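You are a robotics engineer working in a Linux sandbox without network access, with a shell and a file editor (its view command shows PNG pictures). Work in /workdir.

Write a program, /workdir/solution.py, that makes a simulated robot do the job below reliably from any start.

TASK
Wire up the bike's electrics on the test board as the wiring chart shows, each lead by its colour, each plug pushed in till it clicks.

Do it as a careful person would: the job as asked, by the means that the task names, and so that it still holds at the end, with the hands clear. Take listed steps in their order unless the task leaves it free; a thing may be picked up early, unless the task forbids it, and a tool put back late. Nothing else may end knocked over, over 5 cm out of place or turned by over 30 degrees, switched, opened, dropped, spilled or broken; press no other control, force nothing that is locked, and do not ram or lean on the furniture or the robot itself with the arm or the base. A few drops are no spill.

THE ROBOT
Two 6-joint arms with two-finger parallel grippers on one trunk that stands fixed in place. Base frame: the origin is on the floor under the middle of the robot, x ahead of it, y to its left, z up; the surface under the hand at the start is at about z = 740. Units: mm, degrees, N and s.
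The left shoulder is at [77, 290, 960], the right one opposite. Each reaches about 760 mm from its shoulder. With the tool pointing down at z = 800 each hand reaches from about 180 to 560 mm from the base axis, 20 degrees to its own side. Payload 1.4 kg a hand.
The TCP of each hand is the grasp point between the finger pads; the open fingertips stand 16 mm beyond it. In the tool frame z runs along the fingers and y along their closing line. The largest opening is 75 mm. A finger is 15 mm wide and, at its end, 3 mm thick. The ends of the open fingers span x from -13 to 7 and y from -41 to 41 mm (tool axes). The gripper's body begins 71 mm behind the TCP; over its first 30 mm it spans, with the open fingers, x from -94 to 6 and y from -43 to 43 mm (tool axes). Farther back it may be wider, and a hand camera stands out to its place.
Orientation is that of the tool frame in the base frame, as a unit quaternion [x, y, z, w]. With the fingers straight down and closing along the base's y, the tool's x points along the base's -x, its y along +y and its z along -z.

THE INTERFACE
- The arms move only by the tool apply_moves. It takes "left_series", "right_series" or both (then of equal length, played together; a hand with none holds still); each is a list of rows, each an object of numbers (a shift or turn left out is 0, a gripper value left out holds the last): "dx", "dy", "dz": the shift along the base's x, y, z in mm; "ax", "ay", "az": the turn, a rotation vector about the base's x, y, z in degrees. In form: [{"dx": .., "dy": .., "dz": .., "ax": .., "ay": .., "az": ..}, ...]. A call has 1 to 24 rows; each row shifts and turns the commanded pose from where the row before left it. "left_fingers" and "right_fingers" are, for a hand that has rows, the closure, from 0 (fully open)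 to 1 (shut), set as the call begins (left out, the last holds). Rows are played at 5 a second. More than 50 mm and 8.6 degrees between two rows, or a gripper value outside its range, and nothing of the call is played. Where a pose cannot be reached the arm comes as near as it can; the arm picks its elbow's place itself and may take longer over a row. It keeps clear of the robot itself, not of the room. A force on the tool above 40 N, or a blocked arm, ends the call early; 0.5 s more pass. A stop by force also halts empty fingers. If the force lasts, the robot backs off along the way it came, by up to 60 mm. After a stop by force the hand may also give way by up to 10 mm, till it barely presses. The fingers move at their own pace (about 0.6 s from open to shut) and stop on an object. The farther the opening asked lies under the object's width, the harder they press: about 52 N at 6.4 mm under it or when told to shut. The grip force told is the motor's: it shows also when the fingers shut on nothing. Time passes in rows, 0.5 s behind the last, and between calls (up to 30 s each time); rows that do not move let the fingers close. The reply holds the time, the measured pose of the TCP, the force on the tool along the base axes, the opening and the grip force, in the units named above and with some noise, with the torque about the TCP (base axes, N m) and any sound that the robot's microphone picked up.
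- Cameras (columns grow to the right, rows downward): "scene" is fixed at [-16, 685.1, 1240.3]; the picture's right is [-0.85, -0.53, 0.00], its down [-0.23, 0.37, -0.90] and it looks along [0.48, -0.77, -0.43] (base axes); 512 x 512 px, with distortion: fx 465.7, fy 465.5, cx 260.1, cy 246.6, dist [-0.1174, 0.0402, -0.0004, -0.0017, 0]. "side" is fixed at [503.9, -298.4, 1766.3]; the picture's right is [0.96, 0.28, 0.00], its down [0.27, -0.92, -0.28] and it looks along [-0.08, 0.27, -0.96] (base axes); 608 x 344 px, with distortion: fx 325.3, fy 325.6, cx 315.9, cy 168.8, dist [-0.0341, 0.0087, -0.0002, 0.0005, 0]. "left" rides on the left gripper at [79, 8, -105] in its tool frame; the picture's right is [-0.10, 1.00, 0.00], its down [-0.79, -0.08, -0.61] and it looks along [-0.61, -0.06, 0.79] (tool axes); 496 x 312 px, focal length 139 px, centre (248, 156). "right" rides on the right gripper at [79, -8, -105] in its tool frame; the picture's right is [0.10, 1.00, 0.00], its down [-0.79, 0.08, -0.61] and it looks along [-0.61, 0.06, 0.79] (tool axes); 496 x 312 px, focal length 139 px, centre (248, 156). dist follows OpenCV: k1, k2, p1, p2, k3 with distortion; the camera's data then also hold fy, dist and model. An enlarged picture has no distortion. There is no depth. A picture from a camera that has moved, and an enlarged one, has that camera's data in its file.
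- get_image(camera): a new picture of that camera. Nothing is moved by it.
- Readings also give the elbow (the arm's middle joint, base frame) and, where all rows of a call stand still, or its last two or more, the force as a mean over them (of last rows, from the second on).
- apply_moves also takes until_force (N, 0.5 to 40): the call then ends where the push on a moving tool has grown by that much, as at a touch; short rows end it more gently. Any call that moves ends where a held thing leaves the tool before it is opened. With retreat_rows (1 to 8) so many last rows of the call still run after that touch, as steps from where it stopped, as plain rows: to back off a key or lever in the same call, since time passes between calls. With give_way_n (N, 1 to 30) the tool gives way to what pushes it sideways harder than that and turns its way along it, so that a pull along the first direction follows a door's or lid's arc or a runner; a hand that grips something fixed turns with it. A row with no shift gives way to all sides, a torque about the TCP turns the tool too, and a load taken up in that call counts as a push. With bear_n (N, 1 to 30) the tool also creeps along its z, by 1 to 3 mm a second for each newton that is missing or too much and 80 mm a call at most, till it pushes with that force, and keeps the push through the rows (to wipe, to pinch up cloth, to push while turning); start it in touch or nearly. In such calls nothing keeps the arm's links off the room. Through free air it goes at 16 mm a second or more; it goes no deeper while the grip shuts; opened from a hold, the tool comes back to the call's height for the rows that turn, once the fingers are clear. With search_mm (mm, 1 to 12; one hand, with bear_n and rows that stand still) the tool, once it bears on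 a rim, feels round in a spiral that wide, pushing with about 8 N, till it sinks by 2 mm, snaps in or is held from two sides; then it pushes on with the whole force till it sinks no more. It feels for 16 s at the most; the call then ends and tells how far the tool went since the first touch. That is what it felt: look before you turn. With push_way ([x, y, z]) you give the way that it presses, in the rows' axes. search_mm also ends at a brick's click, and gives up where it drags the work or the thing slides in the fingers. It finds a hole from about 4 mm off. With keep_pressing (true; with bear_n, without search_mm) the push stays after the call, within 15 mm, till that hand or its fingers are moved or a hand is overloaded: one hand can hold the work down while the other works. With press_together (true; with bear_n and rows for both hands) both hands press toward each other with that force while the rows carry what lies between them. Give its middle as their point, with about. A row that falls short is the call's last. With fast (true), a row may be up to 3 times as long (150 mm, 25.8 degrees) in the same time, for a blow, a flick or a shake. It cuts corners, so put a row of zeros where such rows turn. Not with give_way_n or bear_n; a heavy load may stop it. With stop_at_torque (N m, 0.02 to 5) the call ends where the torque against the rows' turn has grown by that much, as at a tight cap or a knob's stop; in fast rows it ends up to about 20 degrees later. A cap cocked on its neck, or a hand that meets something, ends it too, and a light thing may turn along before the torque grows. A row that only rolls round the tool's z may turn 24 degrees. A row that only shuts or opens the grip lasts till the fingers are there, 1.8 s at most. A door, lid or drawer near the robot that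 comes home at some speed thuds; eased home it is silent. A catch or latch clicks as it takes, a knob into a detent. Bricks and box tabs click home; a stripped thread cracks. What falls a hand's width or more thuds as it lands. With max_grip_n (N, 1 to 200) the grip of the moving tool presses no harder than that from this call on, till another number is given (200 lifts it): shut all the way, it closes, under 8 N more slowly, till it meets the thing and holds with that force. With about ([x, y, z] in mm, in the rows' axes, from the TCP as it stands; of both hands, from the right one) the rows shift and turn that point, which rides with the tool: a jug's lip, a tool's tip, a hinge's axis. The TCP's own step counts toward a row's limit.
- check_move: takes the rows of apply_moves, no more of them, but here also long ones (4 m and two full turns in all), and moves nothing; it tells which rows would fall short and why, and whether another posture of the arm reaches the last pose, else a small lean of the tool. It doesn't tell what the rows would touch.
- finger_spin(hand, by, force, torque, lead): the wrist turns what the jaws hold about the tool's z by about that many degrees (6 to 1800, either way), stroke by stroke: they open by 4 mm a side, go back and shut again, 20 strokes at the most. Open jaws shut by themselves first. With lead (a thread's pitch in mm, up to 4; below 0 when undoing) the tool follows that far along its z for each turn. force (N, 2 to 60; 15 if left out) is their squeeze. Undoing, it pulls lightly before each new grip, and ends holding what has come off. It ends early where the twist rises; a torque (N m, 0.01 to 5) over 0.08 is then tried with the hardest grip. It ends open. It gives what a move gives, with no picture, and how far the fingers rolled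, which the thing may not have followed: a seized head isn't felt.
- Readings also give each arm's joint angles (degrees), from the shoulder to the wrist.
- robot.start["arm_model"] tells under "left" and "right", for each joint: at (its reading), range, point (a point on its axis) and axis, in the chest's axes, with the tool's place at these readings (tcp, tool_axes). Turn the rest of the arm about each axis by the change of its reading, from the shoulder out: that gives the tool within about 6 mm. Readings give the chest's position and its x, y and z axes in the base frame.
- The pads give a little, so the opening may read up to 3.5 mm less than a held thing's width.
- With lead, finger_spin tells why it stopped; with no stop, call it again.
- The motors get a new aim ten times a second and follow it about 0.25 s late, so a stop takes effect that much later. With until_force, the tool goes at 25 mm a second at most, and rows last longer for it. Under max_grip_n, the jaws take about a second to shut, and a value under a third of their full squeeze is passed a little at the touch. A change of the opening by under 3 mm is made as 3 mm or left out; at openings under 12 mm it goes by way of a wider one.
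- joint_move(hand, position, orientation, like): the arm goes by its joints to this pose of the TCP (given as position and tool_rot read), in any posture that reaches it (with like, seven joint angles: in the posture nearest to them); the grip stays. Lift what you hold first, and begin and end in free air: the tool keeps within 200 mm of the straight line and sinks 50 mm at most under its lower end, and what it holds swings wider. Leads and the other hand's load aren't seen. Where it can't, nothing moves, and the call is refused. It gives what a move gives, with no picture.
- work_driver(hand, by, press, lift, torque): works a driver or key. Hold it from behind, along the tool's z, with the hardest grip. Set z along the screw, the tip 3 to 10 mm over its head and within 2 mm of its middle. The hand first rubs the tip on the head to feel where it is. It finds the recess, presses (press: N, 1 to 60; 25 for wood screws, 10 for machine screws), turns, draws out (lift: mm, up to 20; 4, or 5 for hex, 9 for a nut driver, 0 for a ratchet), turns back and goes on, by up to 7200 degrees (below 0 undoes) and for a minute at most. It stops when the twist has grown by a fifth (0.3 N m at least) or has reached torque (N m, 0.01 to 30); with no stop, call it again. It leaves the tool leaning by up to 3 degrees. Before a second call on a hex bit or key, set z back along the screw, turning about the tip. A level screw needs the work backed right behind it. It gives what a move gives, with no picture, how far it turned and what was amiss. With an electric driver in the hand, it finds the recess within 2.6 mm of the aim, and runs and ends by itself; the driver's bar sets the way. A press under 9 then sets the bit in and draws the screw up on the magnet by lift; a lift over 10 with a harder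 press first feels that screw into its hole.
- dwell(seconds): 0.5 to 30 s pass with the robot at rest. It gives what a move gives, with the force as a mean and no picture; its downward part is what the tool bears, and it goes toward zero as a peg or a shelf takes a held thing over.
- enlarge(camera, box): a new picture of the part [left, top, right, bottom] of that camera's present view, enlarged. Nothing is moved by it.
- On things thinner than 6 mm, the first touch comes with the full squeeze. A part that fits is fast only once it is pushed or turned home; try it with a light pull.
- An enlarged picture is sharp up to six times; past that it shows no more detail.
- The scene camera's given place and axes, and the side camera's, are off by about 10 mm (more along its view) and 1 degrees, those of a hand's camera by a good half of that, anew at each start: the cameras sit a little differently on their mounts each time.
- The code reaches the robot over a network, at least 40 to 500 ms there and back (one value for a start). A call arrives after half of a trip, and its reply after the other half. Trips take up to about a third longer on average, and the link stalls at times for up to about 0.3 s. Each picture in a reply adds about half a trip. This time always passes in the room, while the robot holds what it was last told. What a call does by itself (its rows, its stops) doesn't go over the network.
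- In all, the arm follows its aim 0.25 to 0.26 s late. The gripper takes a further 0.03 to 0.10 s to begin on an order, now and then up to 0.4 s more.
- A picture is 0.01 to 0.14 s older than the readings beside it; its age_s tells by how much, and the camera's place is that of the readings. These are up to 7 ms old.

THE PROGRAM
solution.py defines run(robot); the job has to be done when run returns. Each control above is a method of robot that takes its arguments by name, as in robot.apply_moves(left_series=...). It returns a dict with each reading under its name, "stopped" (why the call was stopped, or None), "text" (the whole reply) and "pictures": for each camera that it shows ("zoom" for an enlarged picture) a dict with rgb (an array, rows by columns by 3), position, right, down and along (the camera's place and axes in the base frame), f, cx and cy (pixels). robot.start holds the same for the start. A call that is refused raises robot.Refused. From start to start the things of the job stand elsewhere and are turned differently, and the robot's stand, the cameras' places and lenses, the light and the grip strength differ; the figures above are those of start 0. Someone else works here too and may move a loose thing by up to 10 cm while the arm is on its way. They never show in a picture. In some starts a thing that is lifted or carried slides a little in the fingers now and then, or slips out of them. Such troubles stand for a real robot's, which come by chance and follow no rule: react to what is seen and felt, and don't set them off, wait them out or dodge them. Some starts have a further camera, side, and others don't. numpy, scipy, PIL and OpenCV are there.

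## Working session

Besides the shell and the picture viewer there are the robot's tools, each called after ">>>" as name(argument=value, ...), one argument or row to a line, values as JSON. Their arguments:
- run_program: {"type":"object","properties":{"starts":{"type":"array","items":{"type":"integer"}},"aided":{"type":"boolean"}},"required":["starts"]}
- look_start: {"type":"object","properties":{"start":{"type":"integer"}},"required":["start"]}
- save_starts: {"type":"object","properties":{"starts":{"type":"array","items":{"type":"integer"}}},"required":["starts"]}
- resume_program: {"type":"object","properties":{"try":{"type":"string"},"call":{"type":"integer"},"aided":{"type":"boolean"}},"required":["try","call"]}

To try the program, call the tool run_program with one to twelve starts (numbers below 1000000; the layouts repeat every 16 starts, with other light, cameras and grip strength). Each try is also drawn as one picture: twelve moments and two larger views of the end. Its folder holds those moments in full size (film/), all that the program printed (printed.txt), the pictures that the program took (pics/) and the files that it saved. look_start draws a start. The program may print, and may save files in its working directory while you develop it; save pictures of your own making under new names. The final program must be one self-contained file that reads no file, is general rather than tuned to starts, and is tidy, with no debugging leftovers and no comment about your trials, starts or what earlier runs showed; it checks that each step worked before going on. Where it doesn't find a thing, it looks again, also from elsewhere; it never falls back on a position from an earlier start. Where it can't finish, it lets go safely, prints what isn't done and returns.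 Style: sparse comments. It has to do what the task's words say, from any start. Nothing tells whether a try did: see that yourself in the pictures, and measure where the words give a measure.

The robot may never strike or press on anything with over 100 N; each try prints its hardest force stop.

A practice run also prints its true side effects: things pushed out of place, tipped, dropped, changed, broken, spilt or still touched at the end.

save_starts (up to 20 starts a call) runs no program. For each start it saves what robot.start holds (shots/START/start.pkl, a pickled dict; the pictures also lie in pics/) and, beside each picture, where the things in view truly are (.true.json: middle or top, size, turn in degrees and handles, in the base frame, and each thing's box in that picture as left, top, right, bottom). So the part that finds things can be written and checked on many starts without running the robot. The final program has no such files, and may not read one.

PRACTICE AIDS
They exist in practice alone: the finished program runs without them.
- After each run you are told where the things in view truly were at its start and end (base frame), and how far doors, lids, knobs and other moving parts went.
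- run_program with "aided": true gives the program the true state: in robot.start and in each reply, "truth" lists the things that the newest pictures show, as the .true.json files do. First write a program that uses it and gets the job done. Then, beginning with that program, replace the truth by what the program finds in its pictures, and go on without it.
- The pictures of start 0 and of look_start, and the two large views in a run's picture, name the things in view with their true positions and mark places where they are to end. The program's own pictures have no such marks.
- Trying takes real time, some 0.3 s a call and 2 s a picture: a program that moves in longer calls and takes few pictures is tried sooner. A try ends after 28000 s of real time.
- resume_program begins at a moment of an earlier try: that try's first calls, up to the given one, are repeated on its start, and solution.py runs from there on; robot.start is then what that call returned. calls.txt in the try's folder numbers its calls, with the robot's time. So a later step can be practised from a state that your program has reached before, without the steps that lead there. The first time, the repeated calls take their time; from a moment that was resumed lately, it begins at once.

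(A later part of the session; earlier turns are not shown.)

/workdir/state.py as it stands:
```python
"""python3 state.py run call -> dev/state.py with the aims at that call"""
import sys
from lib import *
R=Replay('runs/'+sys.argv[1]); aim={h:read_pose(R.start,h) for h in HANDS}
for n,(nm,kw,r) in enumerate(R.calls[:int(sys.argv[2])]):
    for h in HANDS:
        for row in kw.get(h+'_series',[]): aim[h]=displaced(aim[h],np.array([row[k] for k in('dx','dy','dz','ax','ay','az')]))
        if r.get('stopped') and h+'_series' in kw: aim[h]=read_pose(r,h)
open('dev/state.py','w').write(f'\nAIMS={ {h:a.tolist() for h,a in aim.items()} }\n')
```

```bash
cd /workdir && cat src/70_job.py && cat dev/log.py && cat dev/x5.py
```

```text
BENCH_BOX = [100, 0, 396, 186]
LANE = 115.
MOVES = 50


class Bench(Hands):
    """Keeps track of the loose plugs, the cords and the free room."""

    def __init__(self, robot):
        super().__init__(robot)
        self.chart, self.loose, self.looked = None, [], None
        self.map = {name: np.zeros(MAP_POINTS.shape[:2], np.float32) for name in COLOURS + ['mat']}

    def sockets_of(self, colour):
        return [i for i, name in enumerate(self.chart) if name == colour]

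    def open_sockets(self, colour):
        return [i for i in self.sockets_of(colour) if i not in self.filled]

    def open_colours(self):
        return [colour for colour in COLOURS if self.open_sockets(colour)]

    def plugs_of(self, colour, sure=.4):
        plugs = sorted([p for p in self.loose if p.colour == colour and p.score > sure], key=lambda p: -p.score)
        return plugs[:len(self.open_sockets(colour))]

    def seated(self, colour):
        return [self.world.sockets()[i] for i in self.sockets_of(colour) if i in self.filled]

    def side_arm(self, y):
        working = [arm for arm in self.arms if arm not in self.parked]
        return working[0] if len(working) == 1 and working[0].side * y > -70 else self.arms[int(y < 0)]

    def scan(self, y, back=150., height=190., arm=None):
        """Looks down on the bench and renews what is known of that part."""
        ends = self.world.sockets()[[-1, 0], 1]
        y = np.clip(y, ends[0] + 50, ends[1] + 20)
        arm = arm or self.side_arm(y)
        self.use(arm)
        arm.travel(arm.within_reach(tool([self.world.board[0] - back, y, BENCH + height], 0, 5)), opening=75)
        view, board = arm.look(BENCH_BOX), inverse(self.world.frame())
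        maps, seen = bench_map(view, self.world, 2.)
        seen &= np.abs(MAP_POINTS[..., 1] - apply(board, view.camera[:3, 3])[1]) < 260
        for name, layer in maps.items():
            self.map[name][seen] = layer[seen]
        covered = cv2.erode(seen.astype(np.uint8), disc(14))

        def in_view(plug):
            return on_map(covered, apply(board, plug.pose[:3, 3])) > 0

        found = find_plugs(view, self.world, self.open_colours())
        kept = [plug for plug in self.loose if not in_view(plug)]
        self.loose = kept + [plug for plug in found if in_view(plug) or all(distance(plug.pose, old.pose) > 25 for old in kept)]
        self.looked = view.camera[1, 3]
        note('scan', found=[(p.colour, p.pose, p.score, p.crowding) for p in found])

    def search(self, colour):
        """The loose plugs of a lead, freshly seen; looks from more and more places till they are found."""
        known = [plug.pose[1, 3] for plug in self.plugs_of(colour, .3)] or self.world.sockets()[self.sockets_of(colour), 1]
        near = np.mean(known)
        looks = [(near, 150, 190), (near + 60, 220, 170), (near - 60, 100, 160)]
        looks += [(y, back, 190) for back in (130, 240) for y in self.world.sockets()[[1, 5, 8, 12], 1]]
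        for number, look in enumerate(looks):
            self.scan(*look)
            plugs = self.plugs_of(colour, .6 if number < 2 else .4)
            if len(plugs) == len(self.open_sockets(colour)) or (plugs and number):
                break
        return plugs

    def free_spot(self, colour, y, suits, lanes=(), angles=(0,)):
        """The best bare place near y, out of the given lanes, for a plug of a lead that is lifted. Returns its cost too."""
        frame = self.world.frame()
        bare = (cv2.GaussianBlur(self.map['mat'], (0, 0), .8) > .5) | (cv2.dilate(self.map[colour], disc(4)) > .5)
        room = ndimage.minimum_filter1d(cv2.distanceTransform(bare.astype(np.uint8), cv2.DIST_L2, 3), 35, axis=0)[::12, ::4]
        depth, places = -MAP_POINTS[::12, ::4, 0], apply(frame, MAP_POINTS[::12, ::4] + BODY[2] * UP)
        cost = np.abs(places[..., 1] - y) + .8 * np.abs(depth - LANE) + 9 * np.maximum(36 - room, 0) + 20 * np.maximum(20 - room, 0)
        cost += 1e4 * ((depth < 80) | (places[..., 0] < 320)) + sum(15 * np.maximum(60 - np.abs(places[..., 1] - lane), 0) for lane in lanes)
        for angle in angles:
            left = cost.copy()
            for _ in range(60):
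                i, j = np.unravel_index(left.argmin(), left.shape)
                spot = pose(places[i, j], turn('z', self.world.facing + angle))
                if left[i, j] < 1e4 and suits(spot):
                    return left[i, j], spot
                left[max(i - 1, 0):i + 2, max(j - 3, 0):j + 4] = np.inf
        return np.inf, None

    def check(self):
        """Looks along the board; a socket whose hole shows is empty."""
        self.rig.popped = False
        groups = np.array_split(np.arange(len(SOCKETS)), 4)
        for group in groups[::self.side_arm(0).side]:
            holes = self.world.sockets()[group]
            arm = self.side_arm(holes[:, 1].mean())
            self.use(arm)
            arm.travel(arm.within_reach(tool([self.world.board[0] - 120, holes[:, 1].mean(), BENCH + 130], 0, 45)), opening=75)
            view = arm.look_at(holes, 25)
            spots = find_holes(view, HOLE_RADIUS * view.scale(holes.mean(0)) * np.array([.8, 1]))
            for socket, hole in zip(group, holes):
                if len(spots) and np.linalg.norm(spots - view.project(hole), axis=1).min() < 4 * view.scale(hole):
                    note('empty', socket=socket)
                    self.filled.discard(socket)


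class Wiring(Bench):
    """Decides which plug goes where next, and keeps at it till the board matches the chart."""

    def __init__(self, robot):
        super().__init__(robot)
        self.served, self.current, self.shunned = {}, None, []
        self.setbacks = collections.Counter()

    def next_colour(self):
        """The lead whose cord will bury the fewest loose plugs; one that was begun goes first, a troublesome one waits."""
        def cost(colour):
            a, b = self.world.sockets()[self.sockets_of(colour)]
            depth = 35 + .43 * np.sqrt(CORD ** 2 - (a - b) @ (a - b))
            t = np.linspace(-1, 1, 41)[:, None]
            cord = (a + b) / 2 + t * (a - b) / 2 - depth * np.sqrt(1 - np.abs(t) ** 1.5) * way(self.world.facing)
            risk = 0
            for other in set(self.open_colours()) - {colour}:
                near = [np.exp(-(np.linalg.norm((cord - p.pose[:3, 3])[:, :2], axis=1).min() / 35) ** 2) for p in self.plugs_of(other)]
                risk += sum(near) + 2 * min(near, default=0)
            return risk + 8 * len(self.open_sockets(colour)) - 8 * (colour == self.current) + 20 * (self.setbacks[colour] // 5)
        return min(self.open_colours(), key=cost)

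    def lands(self, arm, load, spot, takers):
        return any(self.can_take(taker, spot) for taker in takers) and arm.reaches(*self.landing(arm, load, spot))

    def plan(self, arm, colour):
        """For a lead that is lifted whole: the socket for the held plug, None if the other arm must go on, and the spot for the other."""
        ys = self.world.sockets()[:, 1]
        wishes = [(first, ys[first] + np.clip(ys[second] - ys[first], -100, 100), self.served[second])
                  for first, second in itertools.permutations(self.sockets_of(colour)) if arm in self.served[first]]
        wishes = wishes or [(None, -70. * arm.side, [other for other in self.arms if other is not arm])]
        middle = np.mean([y for _, y, _ in wishes])
        if abs(middle - self.looked) > 130:
            self.scan(middle, arm=arm)
        plans = []
        for first, y, takers in wishes:
            lanes = [] if first is None else [ys[first]]
            cost, spot = self.free_spot(colour, y, lambda spot: all(abs(spot[1, 3] - lane) < 220 for lane in lanes)
                                        and self.lands(arm, WHOLE_LEAD, spot, takers), lanes)
            plans.append((cost, first, spot))
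        cost, first, spot = min(plans, key=lambda plan: plan[0])
        note('plan', colour=colour, hand=arm.hand, socket=first, spot=spot, cost=cost)
        if spot is None:
            raise Trouble(f'there is no room for the {colour} lead')
        return first, spot

    def put_down(self, arm, colour):
        """Lays the held plug on a bare place near by."""
        ahead = way(self.world.facing)
        gap = (self.world.frame()[:3, 3] - apply(arm.tool @ self.held, PIN_TIP)) @ ahead
        if gap < 15:
            arm.move(shifted(arm.tool, (gap - 25) * ahead), pace=8)
        partners = self.seated(colour) + [plug.pose[:3, 3] for plug in self.plugs_of(colour)]

        def suits(spot):
            hand = spot @ inverse(self.held)
            return (all(np.linalg.norm(spot[:3, 3] - partner) < 250 for partner in partners)
                    and self.clear(hand) and arm.reaches(hand, shifted(hand, 75 * UP)))

        _, spot = self.free_spot(colour, arm.tool[1, 3] + 20 * arm.side, suits, [p[1] for p in partners], (0, -35 * arm.side))
        note('put', colour=colour, spot=spot)
        if spot is None:
            raise Trouble(f'there is no room to lay the {colour} plug down')
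        self.lay_down(arm, spot)
        self.loose.append(Plug(colour, spot, .5))

    def cord_grips(self, colour, plugs):
        """Places where the cord can be pinched, best first, each with the length from there to its loose pin."""
        frame, grips = self.world.frame(), []
        starts = [(inverse(frame) @ plug.pose @ pose(TAIL, turn('z', 180)), 1) for plug in plugs]
        starts = starts or [(pose(apply(inverse(frame), hole) - [35, 0, 0], turn('z', 180)), -1) for hole in self.seated(colour)]
        cords = np.max([self.map[name] for name in COLOURS], 0)
        beside = patch(np.arange(-12, 13, 2), np.r_[-16:-5:2, 6:17:2], 0)
        for start, sense in starts:
            for k, cord in enumerate(follow_cord(self.map[colour], start[:3, 3], heading(start[:3, 0])), 1):
                length = 46 + (6 * k if sense > 0 else CORD - 6 * k)
                clutter = on_map(cords, apply(cord, beside)).mean() + .3 * (1 - on_map(self.map['mat'], apply(cord, beside)).mean())
                if 85 < length < 310 and on_map(self.map[colour], cord[:3, 3]) > .3:
                    grips.append((8 * clutter + abs(length - 105) / 100, frame @ cord, length))
        return [grip[1:] for grip in sorted(grips, key=lambda grip: grip[0])]

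    def tug(self, colour, plugs):
        """Lifts a plug that cannot be gripped by its cord, and lands it in the open."""
        seated, sockets = self.seated(colour), self.open_sockets(colour)
        takers = self.served[sockets[0]] if seated else self.arms
        self.shunned = []
        for cord, length in self.cord_grips(colour, plugs)[:40:2]:
            arms = sorted(self.arms, key=lambda arm: -arm.side * cord[1, 3])
            senses = sorted([cord, cord @ nudge([0, 0, 0, 0, 0, 180])], key=lambda sense: -sense[0, 0])
            holds = (hold for hold in itertools.product(arms, senses, (20., 35.)) if self.can_take(*hold[:2], bite=0, tilt=hold[2]))
            arm, cord, tilt = next(holds, (None,) * 3)
            if arm is None:
                continue
            rest = CORD + 46 - length
            load = Load(TOE, min(length, rest - 120) if seated else length)

            def suits(spot):
                slack = all(np.linalg.norm(apply(hand, TOE) - hole) < rest for hand in self.landing(arm, load, spot) for hole in seated)
                return slack and self.lands(arm, load, spot, takers)

            y = (cord[1, 3] + self.world.sockets()[sockets[0], 1]) / 2 if seated else cord[1, 3]
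            _, spot = self.free_spot(colour, y, suits, [hole[1] for hole in seated])
            if spot is not None:
                note('tug', colour=colour, hand=arm.hand, cord=cord, length=length, tilt=tilt, spot=spot)
                self.use(arm)
                self.pinch(arm, colour, cord, tilt)
                self.hoist(arm, load, cord[:3, 3], spot)
                self.let_go(arm)
                self.loose.append(Plug(colour, spot, .5))
                return
        raise Trouble(f'the {colour} lead cannot be got at')

    def advance(self, colour):
        """One move toward having this lead plugged in."""
        plugs, sockets = self.search(colour), self.open_sockets(colour)
        whole, tolerance = len(sockets) == 2, 1 + self.setbacks[colour] / 2
        options = [(plug, arm) for plug in plugs for arm in (self.arms if whole else self.served[sockets[0]])
                   if plug.crowding < tolerance + 1.5 and all(distance(plug.pose, old) > 12 for old in self.shunned)
                   and self.can_take(arm, plug.pose)]
        if not options or FORCE_TUG(self, colour):
            return self.tug(colour, plugs)

        def cost(plug, arm):
            served = sum(arm in self.served[socket] for socket in sockets)
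            return (3, .5, 0)[served] + plug.crowding - plug.score - plug.pose[0, 0] - arm.side * plug.pose[1, 3] / 300

        plug, arm = min(options, key=lambda option: cost(*option))
        self.use(arm)
        socket, spot = self.plan(arm, colour) if whole else (sockets[0], None)
        note('take', colour=colour, hand=arm.hand, plug=plug.pose, socket=socket)
        self.shunned.append(plug.pose)
        firm = self.pick(arm, plug, tolerance)
        self.shunned, self.loose = [], [other for other in self.loose if other.colour != colour]
        if whole:
            foot = next((other for other in plugs if other is not plug), plug)
            self.hoist(arm, WHOLE_LEAD, apply(foot.pose, PIN_TIP / 2), spot)
            self.loose.append(Plug(colour, spot, .5))
        if socket is None:
            self.put_down(arm, colour)
        elif not firm or not self.plug_in(arm, socket):
            raise Trouble(f'the {colour} plug did not go in')

    def recover(self, colour):
        """Lays down what is held and frees the hands."""
        for arm in self.arms:
            if arm not in self.parked:
                with contextlib.suppress(Trouble):
                    if self.held is not None:
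                        self.put_down(arm, colour)
                with contextlib.suppress(Trouble):
                    if arm.tool[2, 3] < BENCH + 55:
                        self.let_go(arm)
                    elif arm.opening < 20:
                        arm.grip(OPENING)
        self.held = None

    def work(self):
        self.chart = self.survey()
        for socket, hole in enumerate(self.world.sockets()):
            arms = sorted(self.arms, key=lambda arm: -arm.side * hole[1])
            self.served[socket] = [arm for arm in arms if self.serves(arm, socket)] or arms[:1]
        for y in self.world.sockets()[[11, 7, 2], 1]:
            self.scan(y)
        for _ in range(MOVES):
            try:
                if self.rig.popped or not self.open_colours():
                    self.check()
                    if not self.open_colours():
                        break
                self.current = self.next_colour()
                self.advance(self.current)
            except Trouble as trouble:
                note('trouble', colour=self.current, text=str(trouble))
                self.setbacks[self.current] += 1
                self.recover(self.current)


def run(robot):
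    job = Wiring(robot)
    try:
        job.work()
    except Trouble as trouble:
        print('Stopped:', trouble)
    for arm in job.arms:
        with contextlib.suppress(Trouble):
            if job.chart is not None:
                job.park(arm)
    if job.chart is None:
        print('Not done: no lead is plugged in.')
    elif job.open_colours():
        print('Not done:', ', '.join(job.open_colours()))
    else:
        print('All leads are plugged in.')


import pickle as _pickle, traceback as _traceback, time as _time
LOG = []
CAP = globals().get('CAP', 850)
HOOK = globals().get('HOOK', lambda kind, data: None)
FORCE_TUG = globals().get('FORCE_TUG', lambda job, colour: False)
class _End(BaseException): pass
def note(kind, **data):
    LOG.append(('note', kind, data))
    HOOK(kind, data)
class Logged:
    def __init__(self, robot):
        self.robot, self.start, self.Refused = robot, robot.start, robot.Refused
        self.n = 0
        LOG.append(('start', {}, self.strip(robot.start)))
    def strip(self, r):
        r = dict(r)
        r['pictures'] = {k: {a: b for a, b in p.items() if a != 'rgb'} for k, p in r.get('pictures', {}).items()}
        r['cpu'] = _time.process_time()
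        return r
    def __getattr__(self, name):
        def call(**kw):
            if self.n >= CAP: raise _End()
            try:
                r = getattr(self.robot, name)(**kw)
            except self.Refused as e:
                LOG.append((name, kw, {'refused': str(e)}))
                raise
            self.n += 1
            LOG.append((name, kw, self.strip(r)))
            return r
        return call
_run = run
def run(robot):
    global ROBOT
    ROBOT = Logged(robot)
    try:
        _run(ROBOT)
    except _End:
        print('capped')
    except Exception:
        print(_traceback.format_exc()[-900:])
    finally:
        _pickle.dump(LOG, open('log.pkl', 'wb'))

def push3(self, start, point, direction, loads, lift=.1):
    path = []
    left = np.cross(UP, direction)
    for force, pitch, yaw in loads:
        pivot = apply(start, point)
        axes = rot(np.radians(pitch * left + yaw * UP))
        base = pose(pivot + axes @ (start[:3, 3] - pivot) + (force - 10) * (.28 * direction + lift * UP) + direction, axes @ start[:3, :3])
        q, _ = self.chain.solve(base, self.q)
        points, axes, now = self.chain.joints(q)
        torque = np.cross(axes, apply(now, point) - points) @ direction * force / 1000
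        path.append(self.chain.forward(q + torque / self.STIFFNESS) @ inverse(now) @ base)
    rows = rows_through([self.aim] + path, 49) + [np.zeros(6)]
    self.rig.send({self: rows})
    return 'snap' in self.rig.heard
def run(robot):
    job=restore(robot); arm=job.arms[1]
    pin,ahead=apply(job.held,PIN_TIP),way(job.world.facing); start=arm.aim
    forces=np.array([1,2,4,6,8,10]); arm.push(start,pin,ahead,forces,.4*forces+np.minimum(forces,2.5)); load=10
    base=arm.read
    for F,p,y in [(F,p,0) for F in (22,26) for p in (-1.5,-3,-4.5,1.5)]+[(26,-2.5,2),(26,-2.5,-2)]:
        up=[(f,p*f/F,y*f/F) for f in np.linspace(8,F,6)[1:]]; down=[(f,p*f/F,y*f/F) for f in np.linspace(F,8,6)[1:]]
        c=push3(arm,base,pin,ahead,up+[(F,p,y)]*6+down)
        r=job.rig.reading
        print(F,p,y,np.round(difference(arm.read,base),1),r.get('heard'),str(r['stopped'])[11:50])
        if c: break
```

```bash
cd /workdir && cat src/20_board.py src/50_survey.py
```

```text
def find_holes(view, radii):
    """Dark round spots on an evenly bright ground, as pixel positions."""
    grey = cv2.GaussianBlur(view.grey(), (0, 0), .7)
    best = np.zeros_like(grey)
    size, level = np.zeros_like(grey), np.zeros_like(grey)
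    for radius in radii:
        smooth = cv2.GaussianBlur(grey, (0, 0), radius * .3)
        ring = []
        for angle in np.arange(16) * np.pi / 8:
            shift = np.float32([[1, 0, (1.7 * radius + 2) * np.cos(angle)], [0, 1, (1.4 * radius + 1.5) * np.sin(angle)]])
            ring.append(cv2.warpAffine(smooth, shift, (WIDTH, HEIGHT)))
        low, high = np.min(ring, 0), np.max(ring, 0)
        core = cv2.GaussianBlur(grey, (0, 0), radius * .45)
        score = (low - core - .7 * (high - low)) / (high + 15)
        better = score > best
        best[better], size[better], level[better] = score[better], radius, np.mean(ring, 0)[better]
    found = []
    for v, u in zip(*np.nonzero((best > .12) & (best == cv2.dilate(best, np.ones((9, 9)))))):
        reach = 1.5 * size[v, u] + 1.5
        offsets = np.stack(np.meshgrid(*[np.linspace(-reach, reach, 21)] * 2), -1)
        offsets = offsets[np.linalg.norm(offsets, axis=-1) <= reach]
        centre = np.array([u + .5, v + .5])
        for _ in range(3):
            depth = level[v, u] - sample(grey, centre + offsets)
            weight = np.clip(depth / depth.max() - .3, 0, .4)
            centre = centre + weight @ offsets / weight.sum()
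        found.append(centre)
    return np.reshape(found, (-1, 2))


def find_tips(view):
    """Both fingertips against a bright ground, or None."""
    grey = cv2.GaussianBlur(view.grey(), (0, 0), .8)
    scale = view.scale(view.tool[:3, 3])
    tips = []
    for sign in (-1, 1):
        body = view.project(apply(view.tool, [-12, sign * (view.opening / 2 + 8), -12]))
        expected = view.project(apply(view.tool, tip_point(sign, view.opening)))
        near = np.linalg.norm(pixel_grid() - expected, axis=-1) < 24 * scale
        dark, bright = np.percentile(grey[near], [4, 60])
        if bright < 1.5 * dark + 10:
            return None
        mask = (grey < dark + .4 * (bright - dark)).astype(np.uint8)
        thick = cv2.morphologyEx(mask, cv2.MORPH_OPEN, disc(.9 * scale))
        labels, count = ndimage.label(thick)
        lower = np.linalg.norm(pixel_grid() - body, axis=-1) < 22 * scale
        if not count or not (labels[lower] > 0).any():
            return None
        finger = labels == np.bincount(labels[lower & (labels > 0)]).argmax()
        points = pixel_grid()[finger & near]
        if len(points) < 20:
            return None
        outward = unit(expected - body)
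        reach = points @ outward
        tips.append(points[reach > reach.max() - 1.5 * scale].mean(0))
    return np.array(tips)


def tip_point(sign, opening):
    return np.array([TIP[0], sign * (opening / 2 + TIP[1]), TIP[2]])


def pixel_grid():
    return np.stack(np.meshgrid(np.arange(WIDTH) + .5, np.arange(HEIGHT) + .5), -1)


def disc(radius):
    return cv2.getStructuringElement(cv2.MORPH_ELLIPSE, (2 * int(round(radius)) + 1,) * 2)


def match_row(views):
    """Tells which spot is which socket, in pictures taken from one place. True if that is certain."""
    spots = [(view, pixel) for view in views for pixel in find_holes(view, (2.2, 3, 4.2))]
    spots = [(view, pixel) for view, pixel in spots if 330 < view.on_level(pixel, BENCH + SOCKET_HEIGHT)[0] < 800]
    if len(spots) < 9:
        return False
    flat = np.array([view.flat(pixel) for view, pixel in spots])
    lines = [(flat[i], unit(flat[j] - flat[i])) for i, j in itertools.permutations(range(len(flat)), 2)
             if flat[i, 0] - flat[j, 0] > .4]
    if not lines:
        return False
    offside = [np.abs((flat - origin) @ [along[1], -along[0]]) for origin, along in lines]
    line = int(np.argmax([np.maximum(.005 - d, 0).sum() for d in offside]))
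    members = np.nonzero(offside[line] < .005)[0]
    place = (flat[members] - lines[line][0]) @ lines[line][1]
    distinct = np.sort(place)
    distinct = distinct[np.r_[True, np.diff(distinct) > .01]]
    if len(distinct) < 9:
        return False
    triples = SOCKETS[list(itertools.combinations(range(len(SOCKETS)), 3))] / 500
    best = (0, None)
    for picks in itertools.product((0, 1, 2), (len(distinct) // 2 - 1, len(distinct) // 2), (-3, -2, -1)):
        t = np.broadcast_to(distinct[list(picks)], triples.shape)
        a, b, c = np.linalg.solve(np.stack([triples, np.ones_like(t), -triples * t], -1), t[..., None])[..., 0].T
        expected = (a[:, None] * SOCKETS / 500 + b[:, None]) / (c[:, None] * SOCKETS / 500 + 1)
        score = np.maximum(1 - (np.abs(expected[..., None] - distinct).min(-1) / .007) ** 2, 0).sum(1) * (np.abs(c) < .4)
        if score.max() > best[0]:
            best = score.max(), expected[score.argmax()]
    if best[0] < 9.5:
        return False
    for index, t in zip(members, place):
        socket = int(np.abs(best[1] - t).argmin())
        if abs(best[1][socket] - t) < .007:
            spots[index][0].holes[socket] = spots[index][1]
    return True


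class World:
    """The board's pose and both arms' errors, fitted to all sightings of sockets and fingertips."""

    def __init__(self, geometries):
        self.geometries, self.views, self.touches = geometries, [], []
        self.board = None

    @property
    def facing(self):
        return self.board[2]

    def sockets(self, board=None):
        x, y, facing = self.board if board is None else board
        return [x, y, BENCH + SOCKET_HEIGHT] + np.outer(SOCKETS - SOCKETS[-1] / 2, way(facing - 90))

    def frame(self):
        """Origin on the bench under the middle of the board's front; x into the board."""
        return pose([*self.board[:2], BENCH], turn('z', self.facing))

    def sight(self, view, tolerance=12., filled=()):
        """Notes the empty sockets that a picture shows, given the fit so far."""
        sockets = self.sockets()
        expected = view.project(sockets)
        visible = [i for i in np.nonzero(inside(expected, -30))[0] if i not in filled]
        if not visible:
            return
        scales = np.array([view.scale(sockets[i]) for i in visible])
        spots = find_holes(view, HOLE_RADIUS * np.geomspace(.8 * scales.min(), scales.max(), 3))
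        if not len(spots):
            return
        gaps = (spots[None] - expected[visible, None]) / scales[:, None, None]
        shifts = gaps[np.linalg.norm(gaps, axis=-1) < tolerance]
        if not len(shifts):
            return
        fits = [np.linalg.norm(gaps - shift, axis=-1) for shift in shifts]
        limit = 1.5 + .15 * tolerance
        miss = fits[int(np.argmax([np.maximum(limit - m.min(1), 0).sum() - .05 * np.linalg.norm(s) for m, s in zip(fits, shifts)]))]
        view.holes = {int(i): spots[m.argmin()] for i, m in zip(visible, miss) if m.min() < limit}
        self.views.append(view)

    def locate(self, view, socket):
        """Where a socket lies for the arm in the posture of this picture."""
        sockets, seen = self.sockets(), list(view.holes)
        if not seen:
            return sockets[socket]
        weight = 1 / (.3 + np.abs(SOCKETS[seen] - SOCKETS[socket])[:, None] / 100) / view.scale(sockets[socket])
        pixels = np.array(list(view.holes.values()))
        fit = least_squares(lambda shift: np.r_[((view.project(sockets[seen] + shift) - pixels) * weight).ravel(), shift], np.zeros(3))
        return sockets[socket] + fit.x

    def misses(self, geometry):
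        """The misses of one arm's sightings as a function of the board's pose and the arm's errors."""
        views = [v for v in self.views if v.geometry is geometry and v.holes]
        touches = [t for t in self.touches if t[0] is geometry]
        read = np.reshape([v.read for v in views] + [t[1] for t in touches], (-1, 4, 4))
        q = np.reshape([v.q for v in views] + [t[2] for t in touches], (-1, 6))
        rows = np.reshape([(n, i, *v.flat(p), v.f, len(v.holes)) for n, v in enumerate(views) for i, p in v.holes.items()], (-1, 6))
        tips = np.reshape([(*tip_point(s, v.opening), *v.flat(p)) for v in self.views
                           if v.geometry is geometry and v.tips is not None for s, p in zip((-1, 1), v.tips)], (-1, 5))
        owner = rows[:, 0].astype(int)

        def misses(x):
            seat, tools = geometry.seat(x[3:]), geometry.true_tool(read, q, x[3:])
            cameras = (tools @ seat)[owner]
            local = np.einsum('na,nab->nb', self.sockets(x[:3])[rows[:, 1].astype(int)] - cameras[:, :3, 3], cameras[:, :3, :3])
            miss = local[:, :2] / local[:, 2:] - rows[:, 2:4]
            # Play in the joints shifts all of a picture's spots together.
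            shared = np.stack([np.bincount(owner, m, len(read))[owner] for m in miss.T], 1) / rows[:, 5:]
            local = apply(inverse(seat), tips[:, :3])
            return np.r_[((miss - shared) / (.3 / rows[:, 4:5] + .0008)).ravel(), (shared / (.003 * np.sqrt(rows[:, 5:]))).ravel(),
                         ((local[:, :2] / local[:, 2:] - tips[:, 3:]) / .002).ravel(),
                         (tools[len(views):, 2] @ np.r_[TOE, 1] - BENCH) / .7]
        return misses

    def fit(self, loose=6., rounds=3):
        if self.board is None:
            seen = [(SOCKETS[i] - SOCKETS[-1] / 2, v.on_level(p, BENCH + SOCKET_HEIGHT)) for v in self.views for i, p in v.holes.items()]
            along, middle = np.polyfit([s for s, _ in seen], [p for _, p in seen], 1)
            self.board, loose, rounds = np.r_[middle[:2], heading(along) + 90], 100, 9
        size = len(Geometry.SPREAD)
        functions = [self.misses(g) for g in self.geometries]
        parts = [np.r_[:3, 3 + k * size:3 + (k + 1) * size] for k in range(2)]
        firmness = np.r_[0, 0, 0, np.tile(Geometry.SPREAD, 2) ** -2]
        x = np.r_[self.board, self.geometries[0].errors, self.geometries[1].errors]
        for softness in np.r_[np.geomspace(loose, 2, rounds), 2]:
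            normal, slope = np.diag(firmness + 1e-4), firmness * x
            for misses, part in zip(functions, parts):
                miss = misses(x[part])
                jac = np.array([misses(x[part] + .01 * e) - miss for e in np.eye(len(part))]) / .01
                weighted = jac / (1 + (miss / softness) ** 2)
                normal[np.ix_(part, part)] += weighted @ jac.T
                slope[part] += weighted @ miss
            x = x - np.linalg.solve(normal, slope)
        self.board = x[:3]
        for geometry, part in zip(self.geometries, parts):
            geometry.errors = x[part[3:]]
        for view in self.views:
            view.update()


FINGER_BOX = [149, 70, 347, 194]


class Station:
    """The robot at the board: what it knows of both, and the turn-taking of its arms."""

    def __init__(self, robot):
        self.rig = Rig(robot)
        self.arms = self.rig.arms
        self.world = World([arm.geometry for arm in self.arms])
        self.parked = set()

    def park(self, arm):
        if arm not in self.parked:
            end = self.world.sockets()[0 if arm.side > 0 else -1]
            arm.travel(tool([280, arm.side * np.clip(arm.side * end[1] - 20, 340, 400), 1000], 0, 10))
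            self.parked.add(arm)

    def use(self, arm):
        for other in self.arms:
            if other is not arm:
                self.park(other)
        self.parked.discard(arm)

    def find_board(self):
        rows = {}
        for x, y, z, tilt in ((380, 170, 940, 45), (360, 130, 920, 40), (350, 200, 980, 45), (400, 150, 900, 50), (330, 140, 960, 35)):
            self.rig.mirrored(x, y, z, tilt)
            for arm in self.arms:
                if arm not in rows:
                    views = [arm.look([u, 30, u + 198, 154]) for u in (20, 149, 278)]
                    if match_row(views):
                        rows[arm] = views
            if len(rows) == 2:
                break
        else:
            raise Trouble('the row of sockets was not found')
        self.world.views += [view for views in rows.values() for view in views]
        self.world.fit()
        for arm, views in rows.items():
            beside = np.concatenate([self.world.sockets() + side * way(self.world.facing + 90) for side in (-9, 9)])
            arm.geometry.white = np.median(np.concatenate(
                [sample(view.rgb, view.project(beside))[inside(view.project(beside), 5)] for view in views]), 0)

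    def calibrate(self, arm, views):
        """Sights the sockets from several postures; the brightest of these pictures together show the fingertips."""
        self.use(arm)
        for x, y, z, yaw, tilt in ((350, 60, 900, 25, 25), (380, -20, 830, 0, 40), (370, 150, 815, -25, 35), (370, 300, 830, 20, 40)):
            arm.move(tool([x, arm.side * y, z], arm.side * yaw, tilt))
            views.append(arm.look(FINGER_BOX))
            self.world.sight(views[-1])
            self.world.fit()
        for y in (100, 200, 0, None):
            fingers = copy.copy(views[-1])
            fingers.rgb, fingers.holes = np.max([view.rgb for view in views], 0), {}
            fingers.tips = find_tips(fingers)
            if fingers.tips is not None:
                break
            if y is None:
                raise Trouble(f'the {arm.hand} fingertips were not found')
            arm.move(tool([370, arm.side * y, 980], 0, 60))
            views.append(arm.look(FINGER_BOX))
        self.world.views.append(fingers)
        self.world.fit(30, 6)

    def survey(self):
        """Finds the board, calibrates the arms and returns the chart."""
        self.rig.mirrored(370, 170, 1000, 78)
        fingers = [arm.look(FINGER_BOX) for arm in self.arms]
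        charts = [arm.look([124 - 24 * arm.side, 20, 372 - 24 * arm.side, 176]) for arm in self.arms]
        self.find_board()
        for arm, view in zip(self.arms, fingers):
            self.calibrate(arm, [view])
        self.rig.wall = self.world.sockets()[-1, 1] - WALL_GAP
        for view in charts:
            view.update()
        readings = {read_chart(view, self.world) for view in charts} - {None}
        for (x, y, z, tilt), arm in itertools.product(((390, 130, 1030, 80), (360, 200, 1060, 84), (400, 90, 980, 76)), self.arms):
            if len(readings) == 1:
                break
            self.use(arm)
            centre = self.world.frame() @ pose([200, 0, 320], np.eye(3))
            place = np.array([x, arm.side * y, z])
            arm.travel(tool(place, np.clip(heading(centre[:3, 3] - place), -15, 15), tilt))
            readings = {read_chart(arm.look_at(centre[:3, 3], 200), self.world)} - {None}
        if len(readings) != 1:
            raise Trouble('the chart could not be read')
        return readings.pop()
```

```bash
cd /workdir && cat src/30_plug.py; cat state2.py brief.py
```

```text
# Hue and saturation of the leads once the socket blocks are taken as white.
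HUES = {'red': (2, .76), 'orange': (24, .83), 'yellow': (50, .81), 'green': (134, .62), 'blue': (222, .71), 'purple': (271, .57)}
COLOURS = [*HUES, 'white']
# A plug: x along its pin, origin in the middle of its body.
BODY = np.array([12.87, 6.45, 6.45])
ROUNDING = 2.47
PIN_TIP = np.array([22.87, 0., 0.])
TAIL = np.array([-23., 0., 0.])
CORD = 390.
SLEEVE = np.array([[-16., 3.62], [-18, 3.32], [-20, 3.02]])
Plug = collections.namedtuple('Plug', 'colour pose score crowding', defaults=(0.,))
CORNERS = np.array(list(itertools.product((-1, 1), repeat=3)))


def ramp(value, low, high):
    return np.clip((value - low) / (high - low), 0, 1).astype(np.float32)


def shades(view):
    """For each lead's colour and for the bench mat, how surely each pixel shows it."""
    if view.shades is None:
        balanced = cv2.GaussianBlur((view.rgb / view.geometry.white).astype(np.float32), (0, 0), .6) + np.float32(.004)
        hue, saturation, value = cv2.split(cv2.cvtColor(balanced, cv2.COLOR_RGB2HSV))
        greenness = balanced[..., 1] / balanced[..., ::2].mean(-1)
        mat = (greenness > 1.1) & (saturation < .35)
        tint = cv2.GaussianBlur(np.log(balanced[..., ::2] / balanced[..., 1:2]), (0, 0), .6)
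        level, mat_tint = (np.median(value[mat]), np.median(tint[mat], 0)) if mat.mean() > .05 else (.5, np.full(2, -.2))
        view.shades = {
            'mat': ramp(-np.linalg.norm(tint - mat_tint, axis=-1) / np.linalg.norm(mat_tint), -.65, -.35),
            'white': ramp(-saturation, -.24, -.14) * ramp(-greenness, -1.12, -1.05) * ramp(value / level, .95, 1.3)}
        for name, (own_hue, own_saturation) in HUES.items():
            width = 11 if own_hue < 60 else 22
            floor = .7 if name in ('orange', 'yellow') else .55
            view.shades[name] = (ramp(-np.abs(wrap(hue - own_hue)), -1.3 * width, -.8 * width) * ramp(value, .07, .13)
                                 * ramp(saturation / own_saturation, floor - .13, floor + .13))
    return view.shades


def outline(view, plug):
    """Points of the plug's silhouette: place in the plug, outward direction in the picture, and radius."""
    core = CORNERS * (BODY - ROUNDING)
    corners = view.project(apply(plug, core))
    hull = cv2.convexHull(corners.astype(np.float32), returnPoints=False)[:, 0]
    scale = view.scale(plug[:3, 3])
    points, normals, radii = [], [], []
    for a, b in zip(hull, np.roll(hull, -1)):
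        edge = corners[b] - corners[a]
        normal = unit(np.array([edge[1], -edge[0]]) + 1e-9)
        normal *= np.sign(normal @ (corners[a] - corners.mean(0)))
        count = int(np.linalg.norm(edge) / scale / 1.3) + 1
        for t in (np.arange(count) + .5) / count:
            points.append(core[a] + t * (core[b] - core[a]))
            normals.append(normal)
            radii.append(ROUNDING)
    points, normals, radii = np.array(points), np.array(normals), np.array(radii)
    root, end = view.project(apply(plug, [[-BODY[0], 0, 0], [-BODY[0] - 25, 0, 0]]))
    rim = view.project(apply(plug, points)) + normals * ROUNDING * scale
    along = unit(end - root + 1e-9)
    across = np.array([along[1], -along[0]])
    free = (np.abs((rim - root) @ across) > 4.6 * scale) | ((rim - root) @ along < -4.6 * scale)
    points, normals, radii = list(points[free]), list(normals[free]), list(radii[free])
    for (x, radius), sign in itertools.product(SLEEVE, (-1, 1)):
        pixel = view.project(apply(plug, [x, 0, 0])) + sign * across * radius * scale
        if cv2.pointPolygonTest(corners[hull].astype(np.float32), tuple(map(float, pixel)), True) < -2.5 * scale:
            points.append([x, 0, 0])
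            normals.append(sign * across)
            radii.append(radius)
    return np.array(points), np.array(normals), np.array(radii)


def rim_distance(view, plug, points, normals, radii):
    world = apply(plug, points)
    pixels = view.project(world)
    depth = (world - view.camera[:3, 3]) @ view.camera[:3, 2]
    return pixels, radii * view.f / depth * np.sqrt(1 + (view.flat(pixels) * normals).sum(1) ** 2)


def find_edges(view, colour, pixels, normals, reach):
    """Along each normal, the shift to where the plug's colour ends, and how clear that edge is."""
    steps = np.arange(-np.ceil(reach) - 3, np.ceil(reach) + 3.1, .5)
    lines = pixels[:, None] + steps[:, None] * normals[:, None]
    lines = lines + np.array([-1, 0, 1])[:, None, None, None] * (normals[:, ::-1] * [1, -1])[:, None]
    rgb = sample(view.rgb.astype(np.float32), lines).mean(0) / view.geometry.white
    shade, mat = (sample(shades(view)[name], lines).mean(0) for name in (colour, 'mat'))
    slope = ndimage.gaussian_filter1d(rgb, 1.6, axis=1, order=1)
    slope = np.linalg.norm(slope - .6 * slope.mean(-1, keepdims=True), axis=-1)
    within, beyond = np.roll(shade, 5, 1), np.roll(shade, -6, 1)
    trust = within * (1.15 - beyond if colour == 'white' else 1 - beyond)
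    trust = np.maximum(trust * (.6 + .4 * np.roll(mat, -6, 1)), (1 - np.roll(mat, 5, 1)) * np.roll(mat, -6, 1))
    score = np.sqrt(slope) * trust * np.exp(-.5 * (steps / (1.2 * reach)) ** 2) * (np.abs(steps) <= reach)
    rows = np.arange(len(pixels))
    peak = (slope >= np.roll(slope, 1, 1)) & (slope > np.roll(slope, -1, 1))
    best = np.clip((score * peak).argmax(1), 1, len(steps) - 2)
    a, b, c = (slope[rows, best + k] for k in (-1, 0, 1))
    shift = steps[best] + .5 * np.clip((a - c) / (2 * (a - 2 * b + c) - 1e-9), -1, 1)
    return shift, np.minimum((score * peak)[rows, best] / .08, 1) * inside(pixels, 4)


def fit_plug(views, colour, plug, prior, reach=4.):
    """Fits the plug's silhouette. Returns its pose and the share of the outline that was found."""
    for span in (reach, reach, .6 * reach, 1.5, 1., 1.):
        seen = []
        for view in views:
            points, normals, radii = outline(view, plug)
            pixels, offset = rim_distance(view, plug, points, normals, radii)
            scale = view.scale(plug[:3, 3])
            shift, clear = find_edges(view, colour, pixels + normals * offset[:, None], normals, max(span * scale, 2))
            seen.append((view, points, normals, radii, (pixels * normals).sum(1) + offset + shift, clear, .6 + .15 * scale))

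        def misses(candidate):
            out = []
            for view, points, normals, radii, edge, _, noise in seen:
                pixels, offset = rim_distance(view, candidate, points, normals, radii)
                out.append(((pixels * normals).sum(1) + offset - edge) / noise)
            return np.concatenate(out + [prior(candidate)])

        clear = np.concatenate([s[5] for s in seen])
        miss = misses(plug)
        jac = np.array([(misses(plug @ nudge(.05 * e)) - miss) / .05 for e in np.eye(6)]).T
        step, weight = np.zeros(6), np.ones(len(miss))
        for softness in (3, 2, 1, 1):
            weight[:len(clear)] = clear / (1 + ((miss + jac @ step)[:len(clear)] / (softness * max(span / 2, .7))) ** 2)
            step = -np.linalg.solve((jac.T * weight) @ jac + .003 * np.eye(6), (jac.T * weight) @ miss)
        plug = plug @ nudge(step)
    return plug, float(np.mean((clear > .4) & (np.abs(miss + jac @ step)[:len(clear)] < 1.2)))


def lying(table, slack=1.):
    def prior(plug):
        tilt = np.degrees(plug[2, :2])
        return np.array([plug[2, 3] - table - BODY[2] - .06 * abs(tilt[1]), tilt[0] / 4, tilt[1] / 10]) / slack
    return prior


def bench_map(view, world, height):
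    """The picture's colours laid flat on the board's frame, a pixel to the millimetre."""
    pixels = view.project(apply(world.frame(), MAP_POINTS + [0, 0, height]))
    seen = inside(pixels, 2) & ~(sample(gripper_mask(view), pixels) > 0)
    return {name: sample(shade, pixels) * seen for name, shade in shades(view).items()}, seen


def gripper_mask(view):
    mask = np.zeros((HEIGHT, WIDTH), np.uint8)
    for sign in (-1, 1):
        y = view.opening / 2
        finger = [[x, sign * (y + out), z] for x, out, z in
                  ((6, 0, 16), (6, 3, 16), (-8, 0, 16), (6, 30, -71), (6, 0, -71), (-94, 0, -71), (-94, 20, -71))]
        cv2.fillConvexPoly(mask, cv2.convexHull(view.project(apply(view.tool, finger)).astype(np.int32)), 1)
    return mask


MAP_ORIGIN = np.array([-440., -520.])
MAP_POINTS = np.stack(np.meshgrid(np.arange(440) + MAP_ORIGIN[0], np.arange(1040) + MAP_ORIGIN[1], [0.], indexing='ij'), -1)[:, :, 0]


def on_map(layer, points):
    """A bench map's values at points given in the board's frame."""
    return sample(layer, (np.asarray(points)[..., :2] - MAP_ORIGIN + .5)[..., ::-1])


def follow_cord(layer, point, angle, step=6.):
    """Places and headings along a cord in a bench map, a step apart."""
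    trail = []
    for _ in range(int(CORD / step)):
        angles = angle + np.arange(-40, 41, 4.)
        rays = point + np.array([way(a) for a in angles])[:, None] * np.arange(3., 24, 2)[:, None]
        support = on_map(layer, rays) @ np.linspace(1.5, .5, rays.shape[1]) / rays.shape[1] * np.cos(np.radians(angles - angle)) ** 2
        if support.max() < .2:
            break
        angle = angles[support.argmax()]
        point = point + step * way(angle)
        trail.append(pose(point, turn('z', angle)))
    return trail


def plug_template(angle):
    x, y = np.meshgrid(np.arange(-36, 37.), np.arange(-36, 37.), indexing='ij')
    c, s = way(angle)[:2]
    along, across = x * c + y * s, np.abs(y * c - x * s)
    parts = [((np.abs(along) < 11.5) & (across < 5.5), .7), ((along < -14) & (along > -24) & (across < 2.5), .2),
             ((along < -24) & (along > -34) & (across < 1.8), .1), ((along > 19) & (along < 28) & (across < 3), -.25),
             ((along < -21) & (along > -32) & (across > 6) & (across < 9), -.15),
             ((np.abs(along) < 12) & (across > 11) & (across < 14), -.2)]
    return sum(mask * weight / mask.sum() for mask, weight in parts).ravel()


ANGLES = np.arange(-180, 180, 6.)
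TEMPLATES = np.array([plug_template(a) for a in ANGLES], np.float32)


def spot_plugs(shade):
    """Places and headings in a bench map that look like a plug with its cord, best first."""
    thick = cv2.GaussianBlur(shade, (0, 0), 3.5)
    padded = np.pad(shade, 36)
    rows, columns = np.nonzero(thick[::2, ::2] > .66)
    if not 0 < len(rows) < 4000:
        return []
    places = np.c_[rows, columns] * 2
    scores = np.array([padded[i:i + 73, j:j + 73].ravel() for i, j in places]) @ TEMPLATES.T
    found = []
    for k in np.argsort(-scores.max(1)):
        if scores[k].max() > .55 and all(np.linalg.norm(places[k] + MAP_ORIGIN - f[0]) > 13 for f in found):
            found.append((places[k] + MAP_ORIGIN, ANGLES[scores[k].argmax()], scores[k].max()))
    return found


def showing(view, colour, plug, points):
    return sample(shades(view)[colour], view.project(apply(plug, points)))


def colour_of(view, plug):
    body = [[x, y, z] for x in (-10, -5, 0, 5) for y in (-3, 0, 3) for z in (0, 4)]
    shares = {colour: showing(view, colour, plug, body).mean() for colour in COLOURS}
    shares['white'] = .3 * shares['white'] + .15 * (1 - showing(view, 'mat', plug, body).mean())
    best = max(shares, key=shares.get)
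    return best if shares[best] > .17 else None


def tail(view, colour, plug):
    """How clearly a cord leaves the plug at its back."""
    points = [[[x, y * width, z] for y in np.linspace(-1, 1, 9)] for x, width, z in ((-22, 1, 0), (-29, 3, -1), (-35, 5, -2), (-41, 8, -3))]
    return showing(view, colour, plug, points).max(1).mean()


def patch(xs, ys, z):
    return np.array([[x, y, z] for x in xs for y in ys], float)


def crowding(view, colour, plug):
    """How much of other plugs and cords lies on the plug or where the fingers come down; above 1 it is too much."""
    hull = cv2.convexHull(view.project(apply(plug, np.r_[CORNERS * BODY, CORNERS * [0, 4, 4] - [26, 0, 0]])).astype(np.float32))
    top = np.r_[patch(np.arange(-11, 9, 1.5), (-3.5, -1.2, 1.2, 3.5), 6.4), patch(np.arange(-25, -14, 1.5), (-1, 1), 3)]
    shares = [max(showing(view, other, plug, top).mean() / (2 if other == 'white' else 1) for other in COLOURS if other != colour) / .08]
    for sign in (-1, 1):
        side = patch(np.arange(-16, 1, 1.5), sign * np.arange(9., 17.5, 1.5), -4)
        apart = [cv2.pointPolygonTest(hull, tuple(map(float, pixel)), True) < -1.5 for pixel in view.project(apply(plug, side))]
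        shares.append(np.max([showing(view, other, plug, side) * (apart if other == colour else 1) for other in COLOURS], 0).mean() / .15)
    return max(shares)


def settle_on(view, colour, plug, reach):
    """The plug lying near a guess, pin first, and how well it fits."""
    plug, share = fit_plug([view], colour, plug, lying(BENCH, .5), reach)
    reverse = plug @ nudge([0, 0, 0, 0, 0, 180])
    if tail(view, colour, reverse) > tail(view, colour, plug) + .3:
        plug, share = fit_plug([view], colour, reverse, lying(BENCH, .5), 2.)
    return plug, share * (colour_of(view, plug) == colour)


def find_plugs(view, world, colours):
    """The loose plugs in a picture, surest first."""
    maps, _ = bench_map(view, world, BODY[2])
    on_mat = cv2.blur(maps['mat'], (61, 61)) > .25
    found = []
    for colour in colours:
        for place, angle, score in spot_plugs(maps[colour] * on_mat * (MAP_POINTS[..., 0] < -6))[:4]:
            plug, share = settle_on(view, colour, world.frame() @ pose([*place, BODY[2]], turn('z', angle)), 4.)
            found.append(Plug(colour, plug, share * score))
    kept = []
    for plug in sorted(found, key=lambda p: -p.score):
        if plug.score > .3 and all(distance(plug.pose, other.pose) > (10 if plug.score > .6 or other.colour != plug.colour else 34)
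                                   for other in kept):
            kept.append(plug._replace(crowding=crowding(view, plug.colour, plug.pose)))
    return kept


def read_chart(view, world):
    """Each socket's colour, from the order of the wires under the chart's terminals; None if that is unclear."""
    across, up = np.meshgrid(np.arange(1.1, -1.1, -.002), np.arange(.7, -.2, -.006))
    pixels = view.project(view.camera[:3, 3] + 400 * np.stack([np.ones_like(up), across, up], -1) @ world.frame()[:3, :3].T)
    balanced = cv2.GaussianBlur(sample((view.rgb / view.geometry.white).astype(np.float32), pixels), (0, 0), .8)
    hue, saturation, value = cv2.split(cv2.cvtColor(balanced, cv2.COLOR_RGB2HSV))
    saturation = saturation * inside(pixels) * (value > .15)
    hues = np.array([own for own, _ in HUES.values()])
    pairs = np.array([pair for pair in itertools.combinations(SOCKETS, 2) if pair[1] - pair[0] > 400])
    votes = collections.Counter()
    for row_hue, row in zip(hue, saturation):
        wires = find_peaks(row, height=.3, prominence=.2, width=(0, 14))[0]
        if not 12 <= len(wires) <= 18:
            continue
        names = np.array(list(HUES))[np.abs(wrap(row_hue[wires, None] - hues)).argmin(1)]
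        for first, last in itertools.product(wires[:3], wires[-3:]):
            expected = first + (SOCKETS - pairs[:, :1]) / (pairs[:, 1:] - pairs[:, :1]) * (last - first)
            gaps = np.abs(expected[..., None] - wires) / (expected[:, -1] - expected[:, 0])[:, None, None]
            for gap in gaps[(gaps.min(-1) < .012).sum(1) == 12]:
                chart = tuple(str(names[g.argmin()]) if g.min() < .012 else 'white' for g in gap)
                votes[chart] += all(chart.count(colour) == 2 for colour in COLOURS)
    ranked = votes.most_common(2) + [(None, 0)] * 2
    return ranked[0][0] if ranked[0][1] > 2 * ranked[1][1] + 2 else None
"""python3 state2.py RUN:CALL ... -> dev/state.py: what the job knows at these calls, keyed by the robot's time"""
import sys,pickle,base64,zlib
import lib, numpy as np
S={}
for spec in sys.argv[1:]:
    run,call=spec.split(':')
    src=open(f'runs/{run}/solution.py').read(); dev=src[src.index('def run(robot):'):]; src=src[:src.index('import pickle as _pickle')]
    R=lib.Replay('runs/'+run,int(call)); ns={}
    def note(kind,**d):
        if 'HOOK' in ns: ns['HOOK'](kind,d)
    ns['note']=note; ns['ROBOT']=R; ns['FORCE_TUG']=lambda *a:False; exec(src,ns)
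    job=ns['Wiring'](R)
    try: job.work()
    except lib.Replay.End: pass
    st={k:v for k,v in R.start.items() if k not in('pictures','truth','text')}
    st['pictures']={h:{**R.start['pictures'][h],'rgb':np.ones((1,1,3))} for h in lib.HANDS}
    S[round(R.calls[int(call)-1][2].get('t',0),1)]=dict(start=st,errors=[a.geometry.errors for a in job.arms],white=[a.geometry.white for a in job.arms],aim=[a.aim for a in job.arms],board=job.world.board,held=job.held,chart=job.chart,filled=job.filled,wall=job.rig.wall,parked=[a in job.parked for a in job.arms],name=spec)
    print(spec,R.n,list(S)[-1])
open('dev/state.py','w').write(f'''
import pickle as _p, base64 as _b, zlib as _z
STATES=_p.loads(_z.decompress(_b.b64decode({base64.b64encode(zlib.compress(pickle.dumps(S)))!r})))
def restore(robot):
    s=STATES[min(STATES,key=lambda t:abs(t-robot.start['t']))]; now=robot.start; robot.start=s['start']
    job=Wiring(robot); robot.start=job.rig.reading=now
    for a,e,w,m,p in zip(job.arms,s['errors'],s['white'],s['aim'],s['parked']):
        a.geometry.errors,a.geometry.white,a.aim=e,w,m
        if p: job.parked.add(a)
    job.world.board,job.held,job.chart,job.filled,job.rig.wall=s['board'],s['held'],s['chart'],s['filled'],s['wall']
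    return job
''')
"""python3 brief.py RUNPREFIX [starts]: one line of events per try"""
import sys,pickle,glob,numpy as np
def P(p): return '(%.0f,%.0f,%.0f)'%(p[0,3],p[1,3],np.degrees(np.arctan2(p[1,0],p[0,0])))
ds=sorted(glob.glob(f'runs/{sys.argv[1]}_start*'),key=lambda d:int(d.split('start')[1]))
for d in ds:
    if len(sys.argv)>2 and d.split('start')[1] not in sys.argv[2:]: continue
    L=pickle.load(open(d+'/log.pkl','rb')); n=k=0; o=[]
    for e in L[1:]:
        if e[0]!='note':
            n+=1; r=e[2]; k+=len(r.get('pictures',{})); last=r
            if r.get('stopped'): o.append('STOP')
            h=str(r.get('heard') or '')
            for w in('pop','thud'):
                if w in h: o.append(w.upper())
            if 'leant' in r.get('text',''): o.append('LEANT')
            continue
        t,x=e[1:]
        if t=='take': o.append(f"| {n}p{k-1} {x['colour'][0]}{x['hand'][0].upper()}{x['socket']}")
        if t=='tug': o.append(f"| {n}p{k-1} TUG{x['colour'][0]}{x['length']}")
        if t=='try': o.append(('ok' if x['clicked'] else 'x')+str(len(x['trace'])-5)+'(%.0f)'%x['trace'][4][0])
        if t=='put': o.append('put')
        if t=='empty': o.append(f"EMPTY{x['socket']}")
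        if t=='trouble': o.append(f"[{n} {x['text'][:46].replace('the ','')}]")
    print(d.split('start')[1],f"n={n} t={last.get('t',0):.0f} cpu={last.get('cpu',0):.0f}",' '.join(o)); print()
```

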